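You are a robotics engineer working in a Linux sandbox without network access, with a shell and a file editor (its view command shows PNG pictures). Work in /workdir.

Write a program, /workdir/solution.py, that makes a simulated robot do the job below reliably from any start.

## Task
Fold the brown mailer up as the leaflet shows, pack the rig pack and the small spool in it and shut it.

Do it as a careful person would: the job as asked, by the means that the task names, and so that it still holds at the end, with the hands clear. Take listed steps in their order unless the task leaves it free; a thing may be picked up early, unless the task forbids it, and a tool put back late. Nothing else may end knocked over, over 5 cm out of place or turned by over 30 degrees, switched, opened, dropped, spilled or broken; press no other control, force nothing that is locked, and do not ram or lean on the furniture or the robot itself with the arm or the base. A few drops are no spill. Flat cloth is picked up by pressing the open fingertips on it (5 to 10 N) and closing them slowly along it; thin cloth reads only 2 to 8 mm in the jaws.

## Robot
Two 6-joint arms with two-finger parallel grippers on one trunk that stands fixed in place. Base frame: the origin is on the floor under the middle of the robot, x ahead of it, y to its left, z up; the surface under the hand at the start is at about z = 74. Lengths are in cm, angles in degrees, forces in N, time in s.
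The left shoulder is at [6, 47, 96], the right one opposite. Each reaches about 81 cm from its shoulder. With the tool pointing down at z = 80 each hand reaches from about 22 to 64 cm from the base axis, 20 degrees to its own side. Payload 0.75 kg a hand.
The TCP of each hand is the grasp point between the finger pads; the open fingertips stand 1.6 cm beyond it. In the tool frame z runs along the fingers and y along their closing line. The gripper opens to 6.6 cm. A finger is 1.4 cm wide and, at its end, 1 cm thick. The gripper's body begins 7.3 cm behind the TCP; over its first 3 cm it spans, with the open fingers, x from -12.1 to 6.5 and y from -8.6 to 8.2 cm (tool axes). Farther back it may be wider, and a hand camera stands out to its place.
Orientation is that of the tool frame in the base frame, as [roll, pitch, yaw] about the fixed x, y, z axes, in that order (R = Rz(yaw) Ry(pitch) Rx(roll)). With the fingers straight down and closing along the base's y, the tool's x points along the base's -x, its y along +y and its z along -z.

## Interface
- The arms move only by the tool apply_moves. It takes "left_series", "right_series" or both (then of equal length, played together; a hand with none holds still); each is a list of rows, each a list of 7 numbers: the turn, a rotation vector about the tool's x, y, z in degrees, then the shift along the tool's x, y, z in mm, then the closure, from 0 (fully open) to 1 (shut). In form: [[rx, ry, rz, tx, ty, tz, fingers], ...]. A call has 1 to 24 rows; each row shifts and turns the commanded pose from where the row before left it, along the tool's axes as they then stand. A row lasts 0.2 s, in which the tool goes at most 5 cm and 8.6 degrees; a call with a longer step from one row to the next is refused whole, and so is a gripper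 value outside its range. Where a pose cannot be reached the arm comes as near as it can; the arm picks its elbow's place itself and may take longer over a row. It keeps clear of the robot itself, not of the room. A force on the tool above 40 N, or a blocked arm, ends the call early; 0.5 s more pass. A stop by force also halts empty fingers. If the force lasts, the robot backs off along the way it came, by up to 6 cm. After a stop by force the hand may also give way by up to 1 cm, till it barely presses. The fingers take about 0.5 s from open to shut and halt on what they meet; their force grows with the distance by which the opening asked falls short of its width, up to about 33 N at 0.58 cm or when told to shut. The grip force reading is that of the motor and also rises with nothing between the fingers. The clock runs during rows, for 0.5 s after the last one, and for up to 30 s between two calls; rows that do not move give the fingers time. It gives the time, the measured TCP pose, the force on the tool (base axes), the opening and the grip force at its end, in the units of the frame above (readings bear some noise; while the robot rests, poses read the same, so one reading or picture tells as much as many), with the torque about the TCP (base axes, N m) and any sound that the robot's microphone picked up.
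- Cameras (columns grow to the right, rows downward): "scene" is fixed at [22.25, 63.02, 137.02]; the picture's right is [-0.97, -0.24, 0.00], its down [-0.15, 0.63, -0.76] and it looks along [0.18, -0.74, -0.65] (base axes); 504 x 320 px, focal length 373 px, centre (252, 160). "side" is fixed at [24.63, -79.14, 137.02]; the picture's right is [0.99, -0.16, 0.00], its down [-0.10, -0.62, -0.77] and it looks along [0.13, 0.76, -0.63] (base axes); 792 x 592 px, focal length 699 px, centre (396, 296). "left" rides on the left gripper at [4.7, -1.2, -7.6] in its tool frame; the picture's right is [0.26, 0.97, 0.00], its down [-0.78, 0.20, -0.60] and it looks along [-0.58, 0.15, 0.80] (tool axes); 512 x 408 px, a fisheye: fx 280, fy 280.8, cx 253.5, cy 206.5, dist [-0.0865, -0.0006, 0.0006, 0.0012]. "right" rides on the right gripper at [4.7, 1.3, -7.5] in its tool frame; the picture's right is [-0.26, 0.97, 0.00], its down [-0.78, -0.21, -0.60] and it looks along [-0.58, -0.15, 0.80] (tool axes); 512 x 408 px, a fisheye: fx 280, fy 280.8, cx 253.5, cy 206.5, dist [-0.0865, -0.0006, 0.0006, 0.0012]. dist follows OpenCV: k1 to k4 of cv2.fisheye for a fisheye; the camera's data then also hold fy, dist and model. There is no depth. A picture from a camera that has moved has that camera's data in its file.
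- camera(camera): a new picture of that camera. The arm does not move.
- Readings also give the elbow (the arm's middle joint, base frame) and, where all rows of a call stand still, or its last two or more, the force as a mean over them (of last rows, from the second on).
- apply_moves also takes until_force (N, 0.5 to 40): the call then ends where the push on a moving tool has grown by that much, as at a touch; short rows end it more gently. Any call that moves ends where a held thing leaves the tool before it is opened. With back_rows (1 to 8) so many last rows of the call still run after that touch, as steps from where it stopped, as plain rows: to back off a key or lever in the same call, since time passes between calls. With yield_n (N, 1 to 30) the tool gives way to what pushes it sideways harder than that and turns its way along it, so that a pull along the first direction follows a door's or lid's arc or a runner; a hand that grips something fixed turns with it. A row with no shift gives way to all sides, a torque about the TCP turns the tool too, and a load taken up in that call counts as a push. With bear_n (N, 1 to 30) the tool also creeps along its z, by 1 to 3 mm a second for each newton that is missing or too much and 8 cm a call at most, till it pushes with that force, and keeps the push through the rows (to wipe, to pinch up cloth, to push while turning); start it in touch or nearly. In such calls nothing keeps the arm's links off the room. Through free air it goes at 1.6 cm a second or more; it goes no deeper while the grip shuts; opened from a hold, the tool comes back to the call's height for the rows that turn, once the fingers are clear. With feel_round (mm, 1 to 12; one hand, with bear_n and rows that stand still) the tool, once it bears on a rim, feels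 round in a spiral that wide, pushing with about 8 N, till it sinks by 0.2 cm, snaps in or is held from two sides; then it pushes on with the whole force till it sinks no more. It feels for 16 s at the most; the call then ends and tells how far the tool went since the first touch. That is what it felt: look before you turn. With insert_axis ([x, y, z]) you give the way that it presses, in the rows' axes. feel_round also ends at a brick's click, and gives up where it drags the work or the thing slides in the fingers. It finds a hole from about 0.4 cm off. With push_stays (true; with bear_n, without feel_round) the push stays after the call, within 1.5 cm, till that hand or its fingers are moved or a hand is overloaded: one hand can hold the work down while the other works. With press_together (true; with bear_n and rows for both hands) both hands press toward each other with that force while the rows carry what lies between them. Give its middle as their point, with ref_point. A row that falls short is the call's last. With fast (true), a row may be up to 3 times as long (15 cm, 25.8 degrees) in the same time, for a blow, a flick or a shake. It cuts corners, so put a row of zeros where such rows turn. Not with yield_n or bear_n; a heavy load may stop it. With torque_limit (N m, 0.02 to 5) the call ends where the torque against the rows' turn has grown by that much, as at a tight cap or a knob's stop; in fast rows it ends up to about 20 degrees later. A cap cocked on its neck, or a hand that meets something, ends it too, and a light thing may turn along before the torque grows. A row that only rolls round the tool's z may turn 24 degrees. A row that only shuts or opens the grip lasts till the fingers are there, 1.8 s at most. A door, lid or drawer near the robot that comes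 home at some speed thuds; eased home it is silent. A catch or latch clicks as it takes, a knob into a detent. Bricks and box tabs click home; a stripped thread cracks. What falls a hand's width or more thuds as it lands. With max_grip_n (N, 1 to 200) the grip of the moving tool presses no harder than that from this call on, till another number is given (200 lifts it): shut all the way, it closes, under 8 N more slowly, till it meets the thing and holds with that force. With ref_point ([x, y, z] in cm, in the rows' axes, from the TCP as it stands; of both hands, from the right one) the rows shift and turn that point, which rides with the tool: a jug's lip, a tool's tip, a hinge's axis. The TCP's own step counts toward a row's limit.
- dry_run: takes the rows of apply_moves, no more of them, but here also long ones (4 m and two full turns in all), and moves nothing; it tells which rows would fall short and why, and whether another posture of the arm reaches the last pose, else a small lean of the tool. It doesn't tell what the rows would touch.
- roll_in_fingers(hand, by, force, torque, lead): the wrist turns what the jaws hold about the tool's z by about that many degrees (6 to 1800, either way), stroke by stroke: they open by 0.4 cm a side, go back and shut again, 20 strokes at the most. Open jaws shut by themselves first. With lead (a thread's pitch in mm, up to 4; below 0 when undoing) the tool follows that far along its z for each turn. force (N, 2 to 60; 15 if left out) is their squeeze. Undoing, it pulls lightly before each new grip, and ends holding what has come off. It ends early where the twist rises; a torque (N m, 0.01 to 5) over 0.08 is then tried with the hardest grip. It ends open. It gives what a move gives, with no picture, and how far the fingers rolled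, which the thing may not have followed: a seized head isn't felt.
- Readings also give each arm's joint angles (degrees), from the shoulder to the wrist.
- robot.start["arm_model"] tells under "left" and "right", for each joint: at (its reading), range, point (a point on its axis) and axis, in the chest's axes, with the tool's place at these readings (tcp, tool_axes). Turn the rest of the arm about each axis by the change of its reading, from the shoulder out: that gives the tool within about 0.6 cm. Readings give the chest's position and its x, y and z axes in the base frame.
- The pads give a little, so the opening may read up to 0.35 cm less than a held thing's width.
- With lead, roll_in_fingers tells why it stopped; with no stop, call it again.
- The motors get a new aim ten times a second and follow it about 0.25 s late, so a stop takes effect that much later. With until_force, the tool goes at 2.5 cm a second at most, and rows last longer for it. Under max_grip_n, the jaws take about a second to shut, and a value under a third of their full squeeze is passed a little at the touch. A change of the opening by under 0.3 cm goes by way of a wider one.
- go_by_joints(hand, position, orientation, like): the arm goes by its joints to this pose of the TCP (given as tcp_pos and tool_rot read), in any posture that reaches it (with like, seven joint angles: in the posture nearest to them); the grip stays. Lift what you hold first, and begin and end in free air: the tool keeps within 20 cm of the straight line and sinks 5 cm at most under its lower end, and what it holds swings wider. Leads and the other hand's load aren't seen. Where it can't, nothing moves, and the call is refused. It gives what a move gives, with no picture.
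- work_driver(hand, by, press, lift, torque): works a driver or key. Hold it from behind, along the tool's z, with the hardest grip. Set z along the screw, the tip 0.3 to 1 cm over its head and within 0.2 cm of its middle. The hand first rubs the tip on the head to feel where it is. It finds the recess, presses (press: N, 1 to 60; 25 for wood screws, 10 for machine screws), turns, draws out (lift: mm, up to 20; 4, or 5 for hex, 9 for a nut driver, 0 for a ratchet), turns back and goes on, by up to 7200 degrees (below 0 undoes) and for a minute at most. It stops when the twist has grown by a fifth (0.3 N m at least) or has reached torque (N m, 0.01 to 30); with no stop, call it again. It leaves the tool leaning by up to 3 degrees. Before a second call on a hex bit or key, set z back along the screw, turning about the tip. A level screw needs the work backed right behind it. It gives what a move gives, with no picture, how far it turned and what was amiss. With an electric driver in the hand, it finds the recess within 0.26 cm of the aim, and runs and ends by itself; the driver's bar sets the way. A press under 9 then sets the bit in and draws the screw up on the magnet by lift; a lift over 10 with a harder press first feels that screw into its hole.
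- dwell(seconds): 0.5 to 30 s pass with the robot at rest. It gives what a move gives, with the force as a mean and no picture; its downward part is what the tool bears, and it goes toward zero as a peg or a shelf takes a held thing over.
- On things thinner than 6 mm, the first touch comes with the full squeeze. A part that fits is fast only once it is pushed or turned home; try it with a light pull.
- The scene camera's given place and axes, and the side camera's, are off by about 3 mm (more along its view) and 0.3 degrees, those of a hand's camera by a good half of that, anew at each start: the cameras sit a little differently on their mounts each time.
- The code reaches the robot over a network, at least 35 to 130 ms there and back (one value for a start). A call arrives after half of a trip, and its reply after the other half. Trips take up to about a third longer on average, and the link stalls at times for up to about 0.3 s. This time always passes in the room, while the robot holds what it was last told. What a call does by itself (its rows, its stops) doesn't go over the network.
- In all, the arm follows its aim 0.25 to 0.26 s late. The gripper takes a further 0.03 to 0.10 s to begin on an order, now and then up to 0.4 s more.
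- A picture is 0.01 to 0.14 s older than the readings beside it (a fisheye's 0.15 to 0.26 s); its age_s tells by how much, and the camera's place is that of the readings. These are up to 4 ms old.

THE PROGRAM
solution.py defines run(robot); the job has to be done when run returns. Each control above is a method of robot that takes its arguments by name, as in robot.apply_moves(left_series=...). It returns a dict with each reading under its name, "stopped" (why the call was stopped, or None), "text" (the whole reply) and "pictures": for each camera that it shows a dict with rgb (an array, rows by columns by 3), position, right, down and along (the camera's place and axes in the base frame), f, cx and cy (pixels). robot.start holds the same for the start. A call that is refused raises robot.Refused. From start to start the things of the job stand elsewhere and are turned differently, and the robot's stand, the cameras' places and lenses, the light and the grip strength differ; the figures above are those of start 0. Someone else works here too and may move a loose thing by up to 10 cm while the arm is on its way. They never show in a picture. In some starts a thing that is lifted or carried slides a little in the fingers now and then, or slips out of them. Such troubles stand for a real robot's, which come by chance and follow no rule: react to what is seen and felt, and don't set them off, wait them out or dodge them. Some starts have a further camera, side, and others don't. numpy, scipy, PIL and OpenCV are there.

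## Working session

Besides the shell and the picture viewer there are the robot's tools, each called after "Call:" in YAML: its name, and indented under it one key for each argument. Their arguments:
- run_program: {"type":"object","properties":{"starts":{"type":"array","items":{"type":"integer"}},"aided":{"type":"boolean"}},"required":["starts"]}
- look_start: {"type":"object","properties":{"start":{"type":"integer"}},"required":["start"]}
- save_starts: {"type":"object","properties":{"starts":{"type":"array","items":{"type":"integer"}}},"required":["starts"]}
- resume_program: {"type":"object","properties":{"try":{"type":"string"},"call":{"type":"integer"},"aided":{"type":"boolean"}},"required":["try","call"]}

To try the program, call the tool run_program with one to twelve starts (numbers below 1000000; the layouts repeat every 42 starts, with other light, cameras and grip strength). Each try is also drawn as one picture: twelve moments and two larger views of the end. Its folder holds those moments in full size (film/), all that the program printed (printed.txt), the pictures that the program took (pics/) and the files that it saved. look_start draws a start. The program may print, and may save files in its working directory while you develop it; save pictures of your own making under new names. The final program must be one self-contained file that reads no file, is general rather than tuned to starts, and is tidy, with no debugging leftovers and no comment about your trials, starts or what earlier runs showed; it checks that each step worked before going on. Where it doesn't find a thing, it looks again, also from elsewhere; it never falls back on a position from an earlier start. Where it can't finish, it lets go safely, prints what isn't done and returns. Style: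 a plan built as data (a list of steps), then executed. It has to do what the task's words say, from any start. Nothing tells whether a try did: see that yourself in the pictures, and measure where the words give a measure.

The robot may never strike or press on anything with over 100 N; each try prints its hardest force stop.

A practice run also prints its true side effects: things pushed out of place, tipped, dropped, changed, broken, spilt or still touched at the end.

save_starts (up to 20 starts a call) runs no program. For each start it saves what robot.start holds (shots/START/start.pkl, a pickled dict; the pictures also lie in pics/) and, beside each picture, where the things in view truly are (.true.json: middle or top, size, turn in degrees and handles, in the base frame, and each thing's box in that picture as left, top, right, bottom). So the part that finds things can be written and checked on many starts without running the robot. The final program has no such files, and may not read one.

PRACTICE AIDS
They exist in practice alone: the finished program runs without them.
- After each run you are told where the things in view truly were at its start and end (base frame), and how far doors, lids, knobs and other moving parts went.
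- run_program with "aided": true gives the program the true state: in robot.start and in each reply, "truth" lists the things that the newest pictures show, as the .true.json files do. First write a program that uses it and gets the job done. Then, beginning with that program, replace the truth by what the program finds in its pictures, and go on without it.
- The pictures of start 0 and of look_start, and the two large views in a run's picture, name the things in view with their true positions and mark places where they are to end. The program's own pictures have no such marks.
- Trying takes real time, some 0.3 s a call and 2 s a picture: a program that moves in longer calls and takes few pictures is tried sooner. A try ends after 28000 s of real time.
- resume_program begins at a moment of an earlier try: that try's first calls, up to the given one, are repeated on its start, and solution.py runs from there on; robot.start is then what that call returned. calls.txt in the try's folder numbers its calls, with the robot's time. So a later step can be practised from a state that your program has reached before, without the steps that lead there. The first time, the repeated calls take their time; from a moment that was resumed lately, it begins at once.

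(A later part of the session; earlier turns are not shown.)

```bash
cd /workdir && sed -n 250,699p parts/5_job.py | head -c 29500
```

```text
        for arm in (self.right, self.left):
            self.park(self.other(arm))
            for sight in SIGHTS:
                self.travel(arm, self.sighting(arm, *sight), OPEN)
                views.append(eyes.view(arm.name))
                if eyes.sight(views[-1], self.box):
                    eyes.calibrate(self.box, [eyes.cameras[arm.name]])
            if sum(view.camera.arm is arm for view, _, _ in eyes.shots) < 5:
                raise Stuck(f'the {arm.name} camera does not agree with the others')
        self.box = blank = eyes.calibrate(self.box, list(eyes.cameras.values()))
        views += self.overview()
        eyes.settle(views)
        if eyes.find_blank(views[-1 - len(eyes.fixed):]).box.apart(blank) > 1.5:
            raise Stuck('the blank was moved')
        self.table = Table(views, blank)

    def sighting(self, arm, place, azimuth, tilt, spin):
        """A posture that looks at the blank from the arm's own side, as near as the arm gets."""
        sign, facing = MIRROR[arm.name], Box([*self.box.pose[:2], -90])
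        p = facing.at(sign * place[0], *place[1:])
        R = facing.tool(90 - sign * (90 + azimuth), tilt, spin)
        for back in range(0, 40, 2):
            q = arm.posture(p + back * unit((SHOULDER[arm.name] - p) * [.3, 1, 0]) + [max(30 - p[0], 0), 0, 0], R)
            if q is not None and leeway(q) > 8:
                return q
        raise Stuck('the blank is out of reach')

    def is_at(self, ideal, within):
        return self.box.apart(self.box.moved(self.station(ideal, self.box))) < within

    def drag(self):
        """Two pressing fingertips take the flat blank along, about two thirds as far as they go."""
        there = self.station(FOLDING, self.box)

        def part():
            off = there - self.box.pose
            return self.box.moved(self.box.pose + off * min(1, 10 / length(off[:2]), 20 / max(abs(off[2]), 1)))

        def plan(x, spin):
            box, goal = self.box, part()
            p, R = box.at(x, 0, CARD), box.tool(0, 0, spin)
            end = p + (goal.at(x, 0, CARD) - p) / .68
            return ([Way(p + 7 * EZ, R, OPEN), Way(p + .8 * EZ), Way(p, push=-12 * EZ, rows=2)],
                    [Way(end, turn(EZ * (goal.pose[2] - box.pose[2]) / .6) @ R, step=1.5),
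                     Way(end + .5 * EZ, push=NOTHING), Way(end + 9 * EZ)])
        _, (down, along) = self.begin(self.left, plan, product((-1, -5, 3), (0, 180)))
        self.go(self.left, *down)
        self.rig.bear(self.left, 12)
        self.go(self.left, *along)
        self.box = part()
        self.look()

    def ratchet(self, name, along):
        """One stroke that bends a flat panel further up; it springs back by more than half. After a stroke
        that only slid the blank, the inner finger is set lower; after one that missed the edge, the outer one."""
        arm, angle = self.left, self.box[name]
        force, top = 11, 41 if name != 'front' else 31 if angle < 7 else 36
        plan = lambda spin, lean, *felt: straddle_ways(self.box, name, along, spin, lean, top, self.tilts[name], *felt)
        key, (down, _, _, _) = self.begin(arm, plan, product((0, 180), (0, 15) if name != 'front' else (0,)), [name])
        self.go(arm, *down)
        press = self.rig.bear(arm, 18)
        self.go(arm, *plan(*key, press)[1], squeeze=force)
        before, (_, _, lift, leave) = self.box, plan(*key, press, arm.width)
        self.box = self.box.folded(**{name: angle + 10})
        self.maybe(**{name: (0, 56)})
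        self.go(arm, *lift, squeeze=force, sliding=True)
        self.go(arm, *leave, squeeze=force, sliding=True)
        self.look()
        if self.box[name] < angle + 5 < 20:
            self.tilts[name] = np.clip(self.tilts[name] + (.8 if self.box.apart(before) > .7 else -.6), -4, -.5)

    def pinch(self, arm, name, at, keys, route, first=0, slack=.9, but=(), push=None):
        """Pinch a panel and lead the mailer along a route. A key tells the azimuth from which the hand
        comes and how far from there the edge is; first is the panel's turn as the fingers shut."""
        def plan(azimuth, depth, sign):
            start = self.box.folded(**{name: self.box[name] + first})
            states = [start] + start.toward(*route(start))
            return (*pinch_ways(self.box, start, name, np.array(at), depth, azimuth, sign, slack),
                    [Way(*state.pinch(name, at, azimuth, sign), box=state) for state in states[::3] + states[-1:]])
        (azimuth, depth, sign), (fork, shut, lead) = self.begin(
            arm, plan, [(*key, sign) for key in keys for sign in (1, -1)], [name, *but])
        self.go(arm, *fork, free=True)
        self.grips[arm] = Grip(name, partial(Box.pinch, name=name, at=at, azimuth=azimuth, sign=sign), back=max(depth + 2, 5))
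        self.go(arm, *shut, sliding=True)
        if not self.holds(name):
            raise Stuck(f'the {arm.name} hand missed the {name}')
        self.box = lead[0].box
        if push:
            self.lead(arm, *route(self.box), push=push)
            self.look()

    def carry(self):
        """Slide the blank to its place by the raised ear."""
        there = self.station(FOLDING, self.box)

        def route(box):
            up = box.folded(back_earL=88)
            return [up.folded(lift=.5), up.moved(there).folded(lift=.5), up.moved(there).folded(back_earL=52)]
        self.pinch(self.left, 'back_earL', (-11.1, 7.7), [(180, 2.2), (200, 2.3), (160, 2.3)], route, 15)
        self.maybe(back_earL=(18, 60))
        self.lead(self.left, *route(self.box))
        self.let_go(self.left)
        self.box = self.box.folded(back_earL=46)
        self.look()

    def push(self, arm, name, plan, keys, seconds, rest, but=(), **also):
        """Push a panel over, give its crease time to set, and let it spring back."""
        _, (over, back) = self.begin(arm, plan, keys, [name, *but], 1.2)
        before, self.box = self.box, self.box.folded(**{name: rest}, **also)
        near = {other: (self.box[other] - 14, self.box[other] + 14) for other in [*also, *over[0].shun] if self.box[other] > 0}
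        self.maybe(**{name: sorted((before[name], rest * 1.15))}, **near)
        self.go(arm, *over, sliding=True)
        self.wait(seconds)
        self.go(arm, *back, sliding=True)
        self.look()

    def crease_front(self):
        """The right hand presses the right flap on the table while the left folds the front wall far over.
        The nearer the two are to one line, the less the blank turns away."""
        def plan(x, tilt, spin):
            R = self.box.tool(0, tilt, spin)
            p = self.box.at(x, 2.5, CARD + lowest(R))
            return [[Way(p + 6 * EZ, R, 0), Way(p + .8 * EZ), Way(p, push=-18 * EZ, rows=3)]]
        keys = ranked((11.5, 13, 15, 17.5, 19.7), (45, 35, 52), (0, 180, 270))
        _, (ways,) = self.begin(self.right, plan, keys, enough=.9)
        self.go(self.right, *ways)
        self.grips[self.right] = Grip('flap', None, 0)
        self.rig.bear(self.right, 20)
        self.push(self.left, 'front', lambda *key: front_ways(self.box, 6.8, *key, 157, 88), ranked((19, 14, 9, 4), SPINS, (0, 15), cost=.45), 6, 88,
                  front_earL=-14, front_earR=-14)
        self.park(self.right)

    def raise_back(self):
        """Roll the back wall far over by its ear, then slide the mailer to its next place."""
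        self.park(self.right)
        rolled = dict(back=80, back_earL=0)
        there = self.station(BOXING, self.box.folded(**rolled))

        def route(box):
            up = box.moved([39, np.clip(box.pose[1], 17, 22), -67]).folded(back=95, back_earL=0)
            roll = [up, up.folded(back=136, back_earL=-17), up] if box['back'] < 55 else []
            light = (roll or [box])[-1].folded(**rolled, lift=.7)
            return roll + [light, light.moved(there), light.moved(there).folded(lift=0)]
        keys = [(180 - slope, 2.2) for slope in (22, 28, 36)]
        self.pinch(self.left, 'back_earL', (-10.9, 8.6), keys, route, max(58 - self.box['back_earL'] - self.box['back'], 0), .7)
        states = route(self.box)
        self.maybe(*(dict(back=angle, back_earL=max(44 - angle, 3)) for angle in range(0, 85, 14)))
        if len(states) > 3:
            self.lead(self.left, *states[:2])
            self.wait(5)
        self.lead(self.left, *states[-4:])
        self.let_go(self.left)
        self.box = self.box.folded(back=73, back_earL=5)
        self.look()

    def hold_back(self):
        """The right hand pinches the back wall from its right end, sets it upright and presses it down."""
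        keys = [(slope, 6 / cosd(slope)) for slope in (26, 30, 33, 36)]
        self.pinch(self.right, 'back', (7.2, 8.6), keys, lambda box: [box.folded(back=90)], slack=1.5,
                   but=['back_earR', 'lid', 'wingR'], push=16)

    def recline(self):
        """Bend the lid back out of the way. Its wing may catch behind the right hand till that lets go."""
        _, (over, back) = self.begin(self.left, lambda *key: recline_ways(self.box, *key, -84),
                                     product((270, 235), SPINS), ['tuck'])
        self.box = self.box.folded(lid=-78, wingR=38)
        self.maybe(*(dict(lid=lid, wingR=-.4 * lid) for lid in range(-63, 1, 14)))
        self.grips[self.right].after = dict(lid=-46, wingR=22)
        self.go(self.left, *over)
        self.wait(2)
        self.go(self.left, *back)
        self.look()

    def fold_ear(self, name):
        sign, back = SIDE[name[-1]], name.startswith('back')

        def plan(lean, spin):
            def axes(angle):
                part = np.clip((angle - 15) / 55, 0, 1) if back else 1
                return self.box.tool(90 - sign * (90 + lean[0] * part), 48 + (lean[1] - 48) * part, spin)
            point = (sign * 11.8, 6.6) if back else (sign * 11.7, -6.6)
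            return push_ways(self.box, name, point, 156 + 2 * self.attempt, 80, axes, [twin])
        twin = ('front_ear' if back else 'back_ear') + name[-1]
        leans = [(35, 40), (35, 25), (0, 35), (70, 35), (70, 25)] if back else [(15, 38), (30, 38), (0, 38), (35, 27), (60, 30)]
        keys, sagged = ranked(leans, SPINS), dict(front=78) if name == 'front_earL' else {}
        if sign > 0:
            self.present(self.right, plan, keys, [name], self.tipped())
        self.push(self.hand(name[-1]), name, plan, keys, 3, 86, **sagged)

    def right_front(self):
        """Set the front wall upright."""
        self.push(self.left, 'front', lambda spin: front_ways(self.box, -3.5, 4, spin, 0, 97, 82), product(SPINS), 1, 88)

    def close_left(self):
        """The right hand raises the mailer so that the left gets under the flap and rolls it over."""
        key, (scoop, lift, roll) = self.begin(self.left, lambda *key: side_ways('L', *key, self.box, self.box, 9),
                                              product((-.4, -1.1), (180, 0), (8, 0, 14)), side_angles('L'))
        level = self.box
        self.maybe(*side_outcomes('L'))
        self.lead(self.right, level.folded(tip=-5, lift=1.05) if level['outerL'] < 30 else level)
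        self.go(self.left, *scoop)
        self.lead(self.right, level, push=16)
        self.go(self.left, *lift, *roll)
        self.latch(self.left, 'L', *key)

    def close_right(self):
        """The left hand sets the tipped mailer down while the right raises the flap, and then makes way."""
        left, right = self.left, self.right
        there = self.station(CLOSING, self.box.folded(tip=0, lift=0, **side_angles('R', 90, 90, 90)))
        plan = lambda *key: side_ways('R', *key, self.box, self.box.moved(there).folded(tip=0, lift=0), -10)
        keys = list(product((-.4,), (180, 0), (14, 8, 20, 0, -10)))
        self.present(right, plan, keys, side_angles('R'), self.tipped())
        key, (scoop, lift, roll) = self.begin(right, plan, keys, side_angles('R'))
        self.maybe(*side_outcomes('R'))
        self.go(right, *scoop)
        held = [Way(*self.grips[left].pose(way.box), step=9) for way in lift]
        self.rig.play({right: right.path(lift, 20), left: left.path(held, 20)})
        self.box = lift[-1].box
        self.let_go(left)
        self.go(left, Way(left.pose(left.want)[0] + 1.5 * EZ - 7 * self.box.R[:, 0]))
        self.go(right, *roll)
        self.latch(right, 'R', *key)

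    def latch(self, arm, side, along, spin, lean):
        """Squeeze the double wall and rock the hand, now hard, now lightly, till the tab drops into its slot."""
        box, clicks = self.box, self.rig.clicks
        p, upright = astride(box, side, along, spin, lean)
        self.box = box.folded(**side_outcomes(side)[0], front=87, back=90)
        self.go(arm, Way(p, upright, 0, rows=2), Way(rows=2))
        for gap, push, tilts in ROCKING:
            self.go(arm, *[Way(p, box.tool(90 + 90 * SIDE[side], tilt, spin, lean), gap, -push * EZ, 3) for tilt in tilts],
                    sliding=True)
            if self.rig.clicks > clicks:
                self.latched.add(side)
                break
        self.go(arm, Way(p, upright, push=NOTHING, rows=2), Way(gap=3, rows=3), Way(p + 7.5 * EZ), sliding=True)
        self.look()

    def latch_again(self, side):
        key = self.over_wall(self.hand(side), side)
        self.maybe(*side_outcomes(side))
        self.latch(self.hand(side), side, *key)

    def seat(self, side):
        """Press a side wall's top strip, so that its tab goes all the way into the base."""
        arm, clicks = self.hand(side), self.rig.clicks
        if self.box['outer' + side] < 75:
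            raise Stuck('the side has sprung open')

        def plan(*key):
            p, R = astride(self.box, side, *key, 1.05, 6.15)
            return [[Way(p + 2.5 * EZ, R, 0), Way(p + .5 * EZ), Way(p, push=-(28 + 3 * self.attempt) * EZ, rows=4), Way(rows=3),
                     Way(p + .3 * EZ, push=NOTHING, rows=2), Way(p + 5 * EZ)]]
        _, (ways,) = self.begin(arm, plan, product((-.4,), (180, 0), (8, 14, 0, 20)))
        self.box = self.box.folded(**side_angles(side, 90, 93, 86))
        self.maybe(*side_outcomes(side)[1:3], *[side_angles(side, 90, 66, 112)] * (side not in self.latched))
        self.go(arm, *ways)
        self.look()
        clicked = side in self.latched or self.rig.clicks > clicks
        if self.box['outer' + side] > 82 and (clicked or self.attempt and self.box['top' + side] > 84):
            self.seated.add(side)
            self.settled.update(side_outcomes(side)[0], **side_angles(side, 90, 91, 88))
        if len(self.seated) == 2:
            self.settled.update(front=87, back=90)

    def over_wall(self, arm, side, *states):
        """Set the open fingers astride a side wall, in a way that allows for these states."""
        def plan(*key):
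            p, R = astride(self.box, side, *key)
            return [[Way(p + 7.5 * EZ, R, 3.4), Way(p)],
                    [Way(*astride(state, side, *key), 1, box=state) for state in self.box.toward(*states)[::3]]]
        self.park(self.other(arm))
        key, (ways, _) = self.begin(arm, plan, product((-1,), (180, 0), (14, 7, 0, -7)),
                                    [*side_angles(side), 'front_ear' + side, 'back_ear' + side], 3)
        self.go(arm, *ways)
        return key

    def tipped(self):
        """States with the right end in the air, those that suit the right arm best first."""
        ranked = sorted(product((0, -2, 3), (0, 2, 4, 7), (0, -12, 12), (0, 2, 4)),
                        key=lambda change: length(np.multiply(change, [1, 1, .25, .8])))
        return [self.box.moved(np.add(TIPPED, change[:3])).folded(tip=10, lift=change[3]) for change in ranked]

    def tip_up(self):
        """Raise the mailer's right end by its left wall."""
        key = self.over_wall(self.left, 'L', self.box.folded(tip=10), self.tipped()[0], self.box.moved(CLOSING))
        self.grips[self.left] = Grip('wall', lambda box: astride(box, 'L', *key), 3, 6.5)
        self.go(self.left, Way(gap=0, rows=4))
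        self.lead(self.left, self.box.folded(tip=10))

    def spot(self, item):
        """Where an item lies, if a camera sees it now."""
        places = (item.spot(self.eyes.view(name)) for name in ['right'] + self.eyes.fixed)
        return next((place for place in places if place is not None and
                     (item.name in self.fetched or not self.box.contains(place[:3]))), None)

    def find_item(self, item):
        for lookout in [None] + LOOKOUTS:
            if lookout:
                self.travel(self.right, self.right.posture(np.array(lookout), hand_axes(270, 15, 90)), OPEN)
            place = self.spot(item)
            if place is not None:
                return place
        raise Stuck(f'the {item.name} is not to be seen')

    def pack(self, item):
        self.park(self.left)
        place = self.find_item(item)
        if not self.box.contains(place[:3]):
            self.fetch(item, place)
            place = self.find_item(item)
        if self.box.contains(place[:3]):
            self.packed.add(item.name)

    def fetch(self, item, place):
        """Pick an item up and lay it in the mailer."""
        arm, slot = self.right, item.slot
        plan = lambda *key: pack_ways(self.box, item, place, slot, *key)
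        for _ in range(4):
            keys = ranked((20, 28), range(0, 360, 20) if item.round else (place[3], place[3] + 180), (270, 90),
                          (0, 8, -8, 15, -15, 21, -21, 27, -27, 33, -33))
            gate, grasp, *key = self.approach(arm, plan, keys, ['boards'], 1)
            before, place = place, self.spot(item)
            if place is None:
                raise Stuck(f'the {item.name} is not where it was')
            twist = 0 if item.round else wrap(2 * (place[3] - grasp)) / 2
            if length(place[:2] - before[:2]) < 1.5 and abs(twist) < 10:
                break
        else:
            raise Stuck(f'the {item.name} does not stay in its place')
        key = gate, grasp + twist, *key
        self.go(arm, *plan(*key)[0], free=True)
        self.go(arm, Way(gap=0, rows=4))
        if abs(arm.width - item.width) > .6:
            raise Stuck(f'the hand missed the {item.name}')
        self.fetched.add(item.name)
        self.go(arm, *[replace(way, gap=0) for way in plan(*key)[1]])
        self.look()
        slot -= self.off_middle(item) @ self.box.R[:, 0]
        _, _, enter, leave = plan(*key)
        self.go(arm, *[replace(way, gap=0) for way in enter])
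        self.go(arm, *leave)

    def off_middle(self, item):
        """How far an item sits from its proper place in the right hand."""
        p, R = self.right.pose(self.right.q)
        middle = p + held_middle(R)
        seen = item.spot(self.eyes.view('right'), middle[2] - THICK / 2)
        return NOTHING if seen is None or length(seen[:3] - middle) > 2.5 else seen[:3] - middle

    def hold_lid(self):
        """The left hand pinches the lid across the flat wing, sets it upright and slides the mailer to its last place."""
        self.park(self.right)
        there = self.station(SHUTTING, self.box.folded(lid=0))
        route = lambda box: [box.folded(lid=0, wingL=0), box.folded(lid=0, wingL=0).moved(there)]
        keys = [(180 - slope, 7.3 / cosd(slope)) for slope in (4, 10, 18)]
        self.pinch(self.left, 'lid', (-5.3, 17.8), keys, route, slack=3, but=['wingL', 'tuck'])
        self.maybe(dict(lid=-45))
        self.lead(self.left, *route(self.box))
        self.look()

    def hold_down(self):
        """Where that wing is already folded, the left hand presses the left wall down instead."""
        def plan(tilt, spin):
            R = self.box.tool(180, tilt, spin)
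            p = self.box.at(-8.2, -3.8, 6.1 + lowest(R))
            return [[Way(p + 2 * EZ - 3 * self.box.R[:, 0], R, 0), Way(p + .8 * EZ), Way(p, push=-16 * EZ, rows=3)]]
        self.park(self.right)
        _, (ways,) = self.begin(self.left, plan, ranked((22, 30, 40), (90, 270, 0, 180)), ['wingL'])
        self.go(self.left, *ways)
        self.grips[self.left] = Grip('strip', None, 0, 5)

    def clasp_lid(self):
        """The right hand folds its wing on to the lid and takes the lid over by it. A lid that has been shut before is bent back."""
        def plan(*key):
            leaning = [on_wing(self.box.folded(lid=lid), 'R', *key, angle) for lid, angle in ((0, 178), (LEAN, 178), (LEAN, 100))]
            return wing_ways(self.box, 'R', *key, 178)[0], leaning
        arm = self.right
        key, (over, _) = self.begin(arm, plan, ranked((14, 18, 8, 23), (1, -1)), ['wingR', 'lid', 'tuck'])
        self.maybe(wingR=(0, 105))
        self.go(arm, *over, Way(gap=0, rows=3), sliding=True)
        self.go(arm, Way(gap=.4, rows=3), Way(gap=0, rows=3), sliding=True)
        pose = lambda box: attrgetter('p', 'R')(on_wing(box, 'R', *key, 178, 0))
        self.grips[arm] = Grip('wing', pose, after=dict(wingR=102), leave=lambda box: wing_ways(box, 'R', *key, 178)[1])
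        if not .45 < arm.width < 1.3:
            raise Stuck('the right wing got away')
        self.box, self.others = self.box.folded(wingR=174), []
        if self.box['lid'] > LEAN:
            self.lead(arm, self.box.folded(lid=-12), bearing=3)
            self.wait(2)
        self.let_go(self.left)
        self.set_lid(2)

    def set_lid(self, angle):
        """The right hand takes the lid to an angle and the mailer to its place, and keeps it down on the table."""
        there = self.station(SHUTTING, self.box.folded(lid=0))
        self.lead(self.right, self.box.moved(there).folded(lid=angle, **LEVEL), push=5, bearing=2)
        self.look()

    def fold_wing(self):
        top = 162 + 5 * self.attempt
        self.push(self.left, 'wingL', lambda *key: wing_ways(self.box, 'L', *key, top), product((10, 4, 18), (1, -1)), 3, 93,
                  but=['lid', 'tuck'])

    def curl_tuck(self):
        """The left hand folds the tuck flap and takes the lid over by its corner."""
        self.set_lid(LEAN)
        plan = lambda *key: (curl_ways(self.box, *key), *shut_ways(self.box, *key))
        key, (curl, _, _) = self.begin(self.left, plan, product((90, 270), (0, 12, -12, 18)), ['tuck', 'lid', 'wingR'])
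        self.maybe(tuck=(0, 66))
        self.go(self.left, *curl, sliding=True)
        self.grips[self.left] = Grip('corner', None, OPEN, 6, dict(tuck=60), key=key)
        self.box = self.box.folded(tuck=108)
        self.let_go(self.right)
        self.look()

    def prop(self):
        """The right hand stands behind the mailer, which would slide away as the corner is squeezed."""
        plan = lambda *key: prop_ways(self.box, *key)
        room, _, key, _, _ = self.choose(self.right, plan, ranked((0, 1.5, 3, 5), (18, 25), (50, 60, 70), SPINS, cost=.15), ['back'], 1)
        if room > -.4:
            _, (ways,) = self.begin(self.right, plan, [key], ['back'], 1)
            self.go(self.right, *ways)
            self.grips[self.right] = Grip('prop', None, 0, 6)

    def tuck_in(self):
        """The left hand shuts the lid, with the tuck flap inside the front wall."""
        shut, leave = shut_ways(self.box, *self.grips.pop(self.left).key)
        self.maybe(*(dict(lid=lid, tuck=64) for lid in (0, 15, 32, 49)), dict(lid=49, tuck=36), dict(lid=73, tuck=100))
        self.box = self.box.folded(lid=88, tuck=90)
        self.go(self.left, *shut, squeeze=8, sliding=True)
        self.wait(4)
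        self.go(self.left, *leave, sliding=True)
        self.park(self.right)
        self.look()

    def press_lid(self):
        def plan(spin):
            p, R = self.box.at(0, -3.3, 6.25), self.box.tool(0, 0, spin)
            return [[Way(p + 6 * EZ, R, 0), Way(p + 2.4 * EZ), Way(p, step=.5), Way(push=-(12 + 5 * self.attempt) * EZ, rows=5),
                     Way(rows=3), Way(p + .4 * EZ, push=NOTHING, rows=2), Way(p + 8 * EZ)]]
        _, (ways,) = self.begin(self.left, plan, product((0, 90, 180, 270)), ['lid', 'tuck'])
        self.box = self.box.folded(lid=90, tuck=90)
        self.maybe(dict(lid=49, tuck=68), lid=(62, 90))
        self.go(self.left, *ways[:-2])
        self.wait(4)
        self.go(self.left, *ways[-2:])
        self.pressed = True
        self.look()
```

```bash
cd /workdir && cat parts/4_moves.py && cat parts/2_model.py
```

```text
# ---------------------------------------------------------------- getting there

def ranked(first, *others, cost=.2):
    """Keys, each with the room that it must gain to be taken: the later in the first list, the more."""
    return {(choice, *rest): cost * rank for rank, choice in enumerate(first) for rest in product(*others)}


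@dataclass
class Grip:
    """A hold on the mailer, with the hand's pose for any state of it."""
    name: str
    pose: callable
    gap: float = 2.8
    back: float = 7
    after: dict = field(default_factory=dict)       # the angles that hinges spring to when the hold ends
    leave: callable = None                          # the ways by which it ends, where opening the hand won't do
    key: tuple = ()                                 # the variant of the move that made it


class Hands:
    """Keeps track of the mailer, picks the variant of a move that leaves most room, and gets there."""

    def __init__(self, robot):
        self.rig = Rig(robot)
        self.eyes = Eyes(self.rig)
        self.left, self.right = self.rig.arms['left'], self.rig.arms['right']
        self.go, self.wait = self.rig.go, self.rig.wait
        self.box, self.others, self.table, self.grips = Box((38, 15, -90)), [], None, {}
        self.settled = {}       # the angles of hinges that are fast

    def hand(self, side):
        return self.left if side == 'L' else self.right

    def other(self, arm):
        return self.right if arm is self.left else self.left

    def obstacle(self, arm):
        return cKDTree(hand_points(*arm.pose(arm.want), arm.gap)[::2]), cKDTree(forearm_points(arm, arm.want))

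    def room(self, arm, q, way, obstacle, but=()):
        """The least distance from the arm to anything, and to what. Card that cuts the hand counts as less than none."""
        (p, R), box, gap = arm.pose(q), way.box or self.box, way.gap
        hand, whole, forearm = hand_points(p, R, gap, way.touch), hand_points(p, R, gap), forearm_points(arm, q)
        as_read = hand_points(*arm.pose(q, np.zeros(12)), gap) if off_stand(whole) < 4 else whole
        card = min(box.distance(hand, but), box.distance(whole, set(PANELS) - set(way.shun)) if way.shun else 9)
        apart = min(tree.query(points, distance_upper_bound=14)[0].min() - 1.5 - 3.5 * (i + j)
                    for i, tree in enumerate(obstacle) for j, points in enumerate((hand[::2], forearm)))
        return min((min(card, 3 * card - .8), 'the mailer'), (apart, 'the other arm'),
                   ((hand if way.touch > 2 else whole)[:, 2].min() - TABLE, 'the table'),
                   (min(off_stand(whole), off_stand(as_read)), 'the stand'),
                   (self.table.room(hand if 'boards' in but else whole) if self.table else 9, 'the things around'))

    @staticmethod
    def postures(arm, ways, flip):
        out = [None]
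        for way in ways:
            q = arm.posture(way.p, way.R, out[-1])
            if q is None:
                return None
            out.append(flipped(q + arm.errors[:6]) - arm.errors[:6] if flip and len(out) == 1 else q)
        return np.array(out[1:])

    def choose(self, arm, plan, keys, but=(), enough=1.5):
        """The room that the best variant leaves, what limits it, its key, and its first way and posture."""
        obstacle, variants = self.obstacle(self.other(arm)), []
        for key, cost in keys.items() if isinstance(keys, dict) else product(keys, [0]):
            ways = list(arm.filled(sum(plan(*key), [])))
            for Q in (self.postures(arm, ways, flip) for flip in (False, True)):
                if Q is not None and leeway(Q) > 0:
                    variants.append((min(leeway(Q) / 5, enough), cost + abs(Q[0] - arm.want)[3:].sum() / 2000, key, ways, Q))
        score, best = -99, (-99, 'the joints', None, None, None)
        for bound, cost, key, ways, Q in sorted(variants, key=lambda variant: variant[1] - variant[0]):
            least = bound, 'the joints'
            for way, q in zip(ways, Q):
                if least[0] - cost <= score:
                    break
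                least = min(least, self.room(arm, q, way, obstacle, but))
            if least[0] - cost > score:
                score, best = least[0] - cost, (*least, key, ways[0], Q[0])
        return best

    def approach(self, arm, plan, keys, but=(), enough=1.5):
        room, limit, key, way, q = self.choose(arm, plan, keys, but, enough)
        if room < -.4:
            raise Stuck(f'the {arm.name} arm has no room for {limit}')
        self.travel(arm, q, way.gap)
        return key

    def begin(self, arm, plan, keys, but=(), enough=1.5):
        """Go to the start of a move and look again. Gives its key and its parts, planned from that look."""
        keys = keys if isinstance(keys, dict) else list(keys)
        self.let_go(arm)
        for _ in range(3):
            before, key = self.box, self.approach(arm, plan, keys, but, enough)
            self.look()
            if self.box.apart(before) < 2:
                return key, plan(*key)
        raise Stuck('the mailer does not stay in its place')

    def travel(self, arm, q, gap=None):
        """Go to a posture, over the mailer as high as need be."""
        gap = arm.gap if gap is None else gap
        obstacle, routes = self.obstacle(self.other(arm)), []
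        room = lambda posture, opening: self.room(arm, posture, Way(gap=opening, touch=-1), obstacle)[0]
        ends = (arm.want, room(arm.want, arm.gap)), (q, room(q, gap))
        flips = min(q[4] * np.sign(arm.want[4]), abs(arm.want[4])) < 15
        wanted = lambda posture: min(2 + 3 * flips, *(there - .3 + abs(posture - end).max() / 10 for end, there in ends))
        for rise in (0, 4, 9, 15, 22, 30):
            stops = [arm.want, arm.higher(arm.want, rise), arm.higher(q, rise), q]
            legs = [np.linspace(a, b, int(max(abs(b - a) * [2, 2, 2, 1, 1, 1]) / 7) + 2)[1:]
                    for a, b in zip(stops, stops[1:])]
            routes.append((min(room(posture, opening) - wanted(posture)
                               for leg, opening in zip(legs, (arm.gap, max(gap, arm.gap), gap)) for posture in leg), legs))
            if routes[-1][0] >= 0:
                break
        slack, legs = max(routes, key=lambda route: route[0])
        if slack < -1.5 - 3 * flips:
            raise Stuck(f'the {arm.name} arm finds no free way')
        if (np.vstack(legs)[:, 4] * np.sign(arm.want[4])).min() < 15:
            for leg in legs:
                self.hop(arm, leg[-1])
            legs = [], [q], [q]
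        rows = [(posture, opening, NOTHING) for leg, opening in zip(legs, (arm.gap, gap, gap)) for posture in leg]
        self.rig.play({arm: rows}, free=True)
        if arm.adrift:
            self.hop(arm, arm.higher(q, 1))
            self.rig.play({arm: rows[-1:] * 2})

    def hop(self, arm, q, splits=2):
        if abs(q - arm.want).max() < .1:
            return
        try:
            self.rig.jump(arm, q)
        except self.rig.robot.Refused:
            if not splits:
                raise Stuck(f'the {arm.name} arm cannot change its posture') from None
            self.hop(arm, (arm.want + q) / 2, splits - 1)
            self.hop(arm, q, splits - 1)

    def park(self, arm):
        self.let_go(arm)
        q = arm.posture(np.array([41, -MIRROR[arm.name] * 40, 102.]), frame(-EZ, EY))
        if abs(q - arm.want).max() > 1:
            self.travel(arm, q)

    def holds(self, name):
        return any(grip.name == name and .05 < arm.width < 1.6 for arm, grip in self.grips.items())

    def lead(self, arm, *states, push=None, bearing=0):
        """Take the held mailer through these states, bearing down on the way and with a push at the end."""
        self.go(arm, *[Way(*self.grips[arm].pose(state), push=-bearing * EZ) for state in self.box.toward(*states)],
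                *[Way(push=-push * EZ, rows=2)] if push else [])
        self.box = states[-1]

    def present(self, arm, plan, keys, but, states):
        """The other hand brings the mailer to the first of the states in which this one has room for a move."""
        holder, best = self.other(arm), (-99, self.box)
        box, want = self.box, holder.want
        for state in states:
            q = holder.posture(*self.grips[holder].pose(state), want)
            room = -99 if q is None else min(leeway(q) / 5, self.table.room_to_lie(state.rim()) - .3)
            if room > best[0]:
                self.box, holder.want = state, q
                best = max(best, (min(room, self.choose(arm, plan, keys, but, .8)[0]), state), key=lambda pair: pair[0])
                self.box, holder.want = box, want
            if best[0] > .6:
                break
        state = best[1]
        if box.apart(state) + abs(state['lift'] - box['lift']) > 1:
            self.park(arm)
            self.lead(holder, box.folded(lift=max(state['lift'], box['lift'])), state)

    def let_go(self, arm):
        """Set down and release what the hand holds, and draw it back."""
        if arm not in self.grips:
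            return
        grip = self.grips[arm]
        if self.holds(grip.name) and abs(self.box['tip']) > 5:
            self.lead(arm, self.box.folded(**LEVEL))
        del self.grips[arm]
        self.others += [{name: self.box[name]} for name in grip.after]
        self.box = self.box.folded(**LEVEL, **grip.after)
        p, R = arm.pose(arm.want)
        ways = grip.leave(self.box) if grip.leave else [Way(gap=grip.gap, rows=3), Way(p - grip.back * R[:, 2])]
        self.go(arm, Way(push=NOTHING, rows=2), *ways, sliding=True)

    def back_off(self, arm):
        """After a move that failed: ease the hand off, open it a little and draw it back."""
        if arm in self.grips:
            return self.let_go(arm)
        p, R = arm.pose(arm.want)
        if self.box.distance(hand_points(p, R, arm.width)) < 2 or p[2] < TABLE + 4:
            gap = min(arm.width + 1.2, OPEN) if arm.width > .15 else 0
            self.go(arm, Way(p + .6 * EZ, push=NOTHING, rows=2), Way(gap=gap, rows=3), sliding=True)
            self.go(arm, Way(p + 7 * unit(EZ - R[:, 2])), sliding=True)

    def cameras_near(self):
        arms = [arm for arm in (self.left, self.right) if length(arm.pose(arm.q)[0] - self.box.at(0, 4, 4)) < 36]
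        return self.eyes.fixed + [arm.name for arm in arms]

    def maybe(self, *others, **ranges):
        """Tell the next look what else a move may come to: other sets of angles, or a hinge anywhere in a range."""
        self.others = [*others] + [{name: angle} for name, (low, high) in ranges.items()
                                   for angle in np.arange(low, high + 1, 14)]

    def look(self):
        """Fit the mailer to new pictures."""
        box = self.box.folded(**self.settled)
        others = [box.folded(**angles) for angles in self.others if max(abs(box[name] - angles[name]) for name in angles) > 7]
        doubt = {'x': 1, 'y': 1, 'yaw': 3, **{name: 3 for name in HINGES if box[name]},
                 **{name: 8 for angles in self.others for name in angles},
                 **({'tip': 2, 'rock': 3} if self.holds('wing') else {})}
        self.box, self.others = self.observe([box] + others, doubt), []

    def observe(self, states, doubt):
        views = [self.eyes.view(name) for name in self.cameras_near()]
        found = self.eyes.track(states, views, doubt)
        if not found.good:
            raise Stuck('the mailer is not where it should be')
        return found.box

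    def station(self, ideal, *states):
        """The pose nearest to the ideal one at which the mailer, in these states, is clear of everything."""
        rims = np.vstack([state.moved(NOTHING).rim() for state in states])
        shifts = np.array(list(product(np.arange(-8, 8.1), np.arange(-8, 12.1), np.arange(-20, 21, 4))))
        costs, best = length(shifts * [1, .8, .2]), (np.inf, None)
        for cost, pose in sorted(zip(costs, shifts + ideal), key=lambda pair: pair[0]):
            if cost > best[0]:
                break
            room = self.table.room_to_lie(rims @ turn(EZ * pose[2]).T + [*pose[:2], 0])
            best = min(best, (cost + 6 * max(1.5 - room, 0), pose), key=lambda pair: pair[0])
        return best[1]

# ---------------------------------------------------------------- shapes

SIDE = {'L': -1, 'R': 1}
CARD = .3
LEVEL = dict(lift=0., tip=0., rock=0.)


def mirrored(points):
    return [(-x, y) for x, y in points[::-1]]


def blank():
    """The outline of each panel in the flat blank, and the hinges as (parent, point, way out)."""
    halves = {'base': [(8.83, -5.15), (8.83, 5.15)], 'front': [(8.5, -10.95), (8.5, -5.15)],
              'back': [(8.5, 5.15), (8.5, 10.95)], 'lid': [(7.68, 10.95), (7.68, 20.96)],
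              'tuck': [(7.3, 20.96), (7.3, 24), (7, 25.1), (6.2, 25.9), (5.1, 26.2)]}
    outlines = {name: half + mirrored(half) for name, half in halves.items()}
    hinges = {'front': ('base', (0, -5.15), (0, -1)), 'back': ('base', (0, 5.15), (0, 1)),
              'lid': ('back', (0, 10.95), (0, 1)), 'tuck': ('lid', (0, 20.96), (0, 1))}
    ear = [(8.5, 5.5), (13.1, 5.5), (13.3, 6), (13.3, 9.2), (10.8, 10.65), (8.5, 10.8)]
    paired = {'back_ear': ('back', ear), 'front_ear': ('front', [(x, -y) for x, y in ear[::-1]]),
              'outer': ('base', [(8.83, -5.3), (14.62, -5.3), (14.62, 5.3), (8.83, 5.3)]),
              'top': ('outer{}', [(14.62, -4.95), (15.31, -4.95), (15.31, 4.95), (14.62, 4.95)]),
              'inner': ('top{}', [(15.31, -4.92), (20.95, -4.6), (20.95, 4.6), (15.31, 4.92)]),
              'wing': ('lid', [(7.68, 11.1), (9, 11.55), (10.3, 12.4), (11.5, 13.7), (12.7, 15.5), (12.7, 18.65),
                               (7.68, 20.4)])}
    for (name, (parent, points)), (side, sign) in product(paired.items(), SIDE.items()):
        outlines[name + side] = points if sign > 0 else mirrored(points)
        hinges[name + side] = parent.format(side), (sign * points[0][0], 0), (sign, 0)
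    return {name: np.array(points, float) for name, points in outlines.items()}, hinges


OUTLINES, HINGES = blank()
PANELS = list(OUTLINES)


def borders():
    """For each panel the lines (nx, ny, -d) that bound it."""
    lines = np.zeros((len(PANELS), 10, 3), np.float32)
    for row, points in zip(lines, OUTLINES.values()):
        out = unit(np.roll(points, -1, 0) - points)[:, ::-1] * [1, -1]
        row[:] = np.resize(np.c_[out, -(out * points).sum(1)], row.shape)
    return lines


BORDERS = borders()


def beyond(flat, panels=slice(None)):
    """How far points (panel, point, xy) lie outside their panels' outlines."""
    lines = BORDERS[panels]
    return (lines[..., :2] @ np.swapaxes(flat[..., :2], -1, -2) + lines[..., 2:]).max(-2)


def rest_after(angle):
    """Where a crease springs back to after it was held at an angle."""
    return .635 * np.sign(angle) * max(abs(angle) - 15, 0)


class Box:
    """The mailer: its pose (x, y, yaw) and its hinge angles. Three more entries tell how it is
    held: lift, tip (raises the right end) and rock (raises the front)."""

    def __init__(self, pose, angles=()):
        self.pose = np.array(pose, float)
        self.angles = {**dict.fromkeys(HINGES, 0.), **LEVEL, **dict(angles)}
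        tip, rock = self['tip'], self['rock']
        self.R = turn(EZ * self.pose[2]) @ turn([-rock, -tip, 0])
        self.origin = np.array([*self.pose[:2], TABLE + self['lift'] + 8.98 * abs(sind(tip)) + 5.3 * abs(sind(rock))])
        self.placed = {'base': (self.R, self.at(0, 0, CARD / 2))}

    def __getitem__(self, name):
        return self.angles[name]

    def at(self, x, y, z):
        return self.R @ [x, y, z] + self.origin

    def folded(self, **angles):
        return Box(self.pose, {**self.angles, **angles})

    def moved(self, pose):
        return Box(pose, self.angles)

    def panel(self, name):
        """The rotation and shift that take the flat blank's points to this panel's place."""
        if name not in self.placed:
            parent, (x, y), (dx, dy) = HINGES[name]
            R, shift = self.panel(parent)
            folded = R @ turn([dy * self[name], -dx * self[name], 0])
            self.placed[name] = folded, shift + (R - folded) @ [x, y, 0]
        return self.placed[name]

    def on(self, name, x, y, z=0):
        R, shift = self.panel(name)
        return R @ [x, y, z] + shift

    @cached_property
    def frames(self):
        return tuple(np.array(column, np.float32) for column in zip(*map(self.panel, PANELS)))

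    def rim(self):
        """Points along all panels' edges; the base's come first."""
        return np.vstack([np.linspace(points, np.roll(points, 1, 0), 4, endpoint=False).reshape(-1, 2)
                          @ self.panel(name)[0][:, :2].T + self.panel(name)[1] for name, points in OUTLINES.items()])

    def tool(self, *args):
        return self.R @ hand_axes(*args)

    def pinch(self, name, at, azimuth, sign):
        """A hand that lies in a panel's plane and comes from an azimuth of the flat blank."""
        R = self.panel(name)[0]
        return self.on(name, *at), frame(-R @ heading(azimuth), sign * R[:, 2])

    def distance(self, points, but=()):
        chosen = [i for i, name in enumerate(PANELS) if name not in but]
        R, shift = (column[chosen] for column in self.frames)
        flat = (points.astype(np.float32) - shift[:, None]) @ R
        return np.hypot(np.maximum(beyond(flat, chosen), 0), np.maximum(abs(flat[..., 2]) - CARD / 2, 0)).min()

    def contains(self, point):
        return (abs((point - self.origin) @ self.R - [0, 0, 2]) < [7, 4, 2]).all()

    def apart(self, other):
        """How far the mailer's ends lie from those of another state."""
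        return length(self.pose[:2] - other.pose[:2]) + abs(wrap(self.pose[2] - other.pose[2])) / 5

    def toward(self, *states, count=None):
        """Close states from this one through the given ones."""
        out = []
        for a, b in zip((self,) + states, states):
            move, change = b.pose - a.pose, {name: b[name] - a[name] for name in a.angles}
            n = count or int(max(length(move[:2]) / 1.5, abs(move[2]) / 4, max(map(abs, change.values())) / 5)) + 1
            out += [Box(a.pose + move * part, {name: a[name] + change[name] * part for name in change})
                    for part in np.arange(1, n + 1) / n]
        return out


def skin(a, b, step):
    """Points on the solid between two rectangles (x0, x1, y0, y1, z)."""
    layers, points = np.linspace(a, b, int(abs(b[4] - a[4]) / step) + 2), []
    for i, (x0, x1, y0, y1, z) in enumerate(layers):
        xs, ys = (np.linspace(lo, hi, int((hi - lo) / step) + 2) for lo, hi in ((x0, x1), (y0, y1)))
        points += [(x, y, z) for x, y in product(xs, ys) if i in (0, len(layers) - 1) or x in (x0, x1) or y in (y0, y1)]
    return np.array(points)


BODY = np.vstack([skin((-2, 2, -7.6, 7.6, -9.4), (-2, 2, -7.6, 7.6, -11.6), 1.4),
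                  skin((-3, 3, -2.6, 2.6, -11.6), (-3, 3, -2.6, 2.6, -24), 2.2),
                  skin((3.5, 6.3, -2.3, 2.3, -9), (3.5, 6.6, -2.3, 2.3, -12), 1.6),
                  skin((-10.9, -10.2, -2.3, 2.3, -10), (-12.1, -6, -2.3, 2.3, -12.2), 1.6),
                  skin((-12.1, -3, -2.3, 2.3, -12.6), (-7, -3, -2.3, 2.3, -16.3), 2)])
FINGER = np.vstack([skin((-.67, .67, 0, .85, 0), (-2.4, 2.4, 0, 2.2, -6.3), .9),
                    skin((-2.4, 2.4, 0, 2.3, -7), (-2.2, 2.2, 0, 2.5, -9), 1.3)])
SHUT_FINGERS = np.vstack([FINGER, FINGER * [1, -1, 1]])


def hand_points(p, R, gap, without=-1):
    """Points on the hand, without so much of the fingers' ends."""
    finger = FINGER[FINGER[:, 2] < -without] + [0, gap / 2, 0]
    return np.vstack([BODY, finger, finger * [1, -1, 1]]) @ R.T + p


def forearm_points(arm, q):
    _, points, _ = chain(arm.name, q + arm.errors[:6])
    return np.linspace(points[3], points[2], 14) + arm.errors[6:9]


def off_stand(points):
    """How far the points keep from the robot's own stand."""
    return np.maximum(points[:, 0] - 18, points[:, 2] - 83.7).min()


def lowest(R, gap=0):
    """How far the fingertips' lowest corner lies under their middle."""
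    return .67 * abs(R[2, 0]) + (.8 + gap / 2) * abs(R[2, 1])


def touching(box, name, at, R, off=0, fingers=SHUT_FINGERS):
    """The place from which fingers touch a panel's outer face near a point."""
    flat = fingers @ R.T @ box.panel(name)[0] + [*at, 0]
    over = beyond(flat, PANELS.index(name)) < 0
    return box.on(name, *at, -CARD / 2 - off - flat[over, 2].max())


def behind(edge, inward, up, slope, depth, R, gap=0, off=0):
    """The place from which the leading fingertip touches a sloping plane from behind,
    at some depth under an edge that lies in that plane."""
    normal, along = inward * sind(slope) + up * cosd(slope), cross(inward, up)
    across = R[:, 1] * np.sign(R[:, 1] @ inward + 1e-9)
    corners = [across * y + R[:, 0] * x for y in (gap / 2 + .85, gap / 2 if gap else -.85) for x in (-.67, .67)]
    corner = max(corners, key=lambda c: c @ normal)
    return edge - depth * (up * sind(slope) - inward * cosd(slope)) - off * normal - corner + (corner @ along) * along
```

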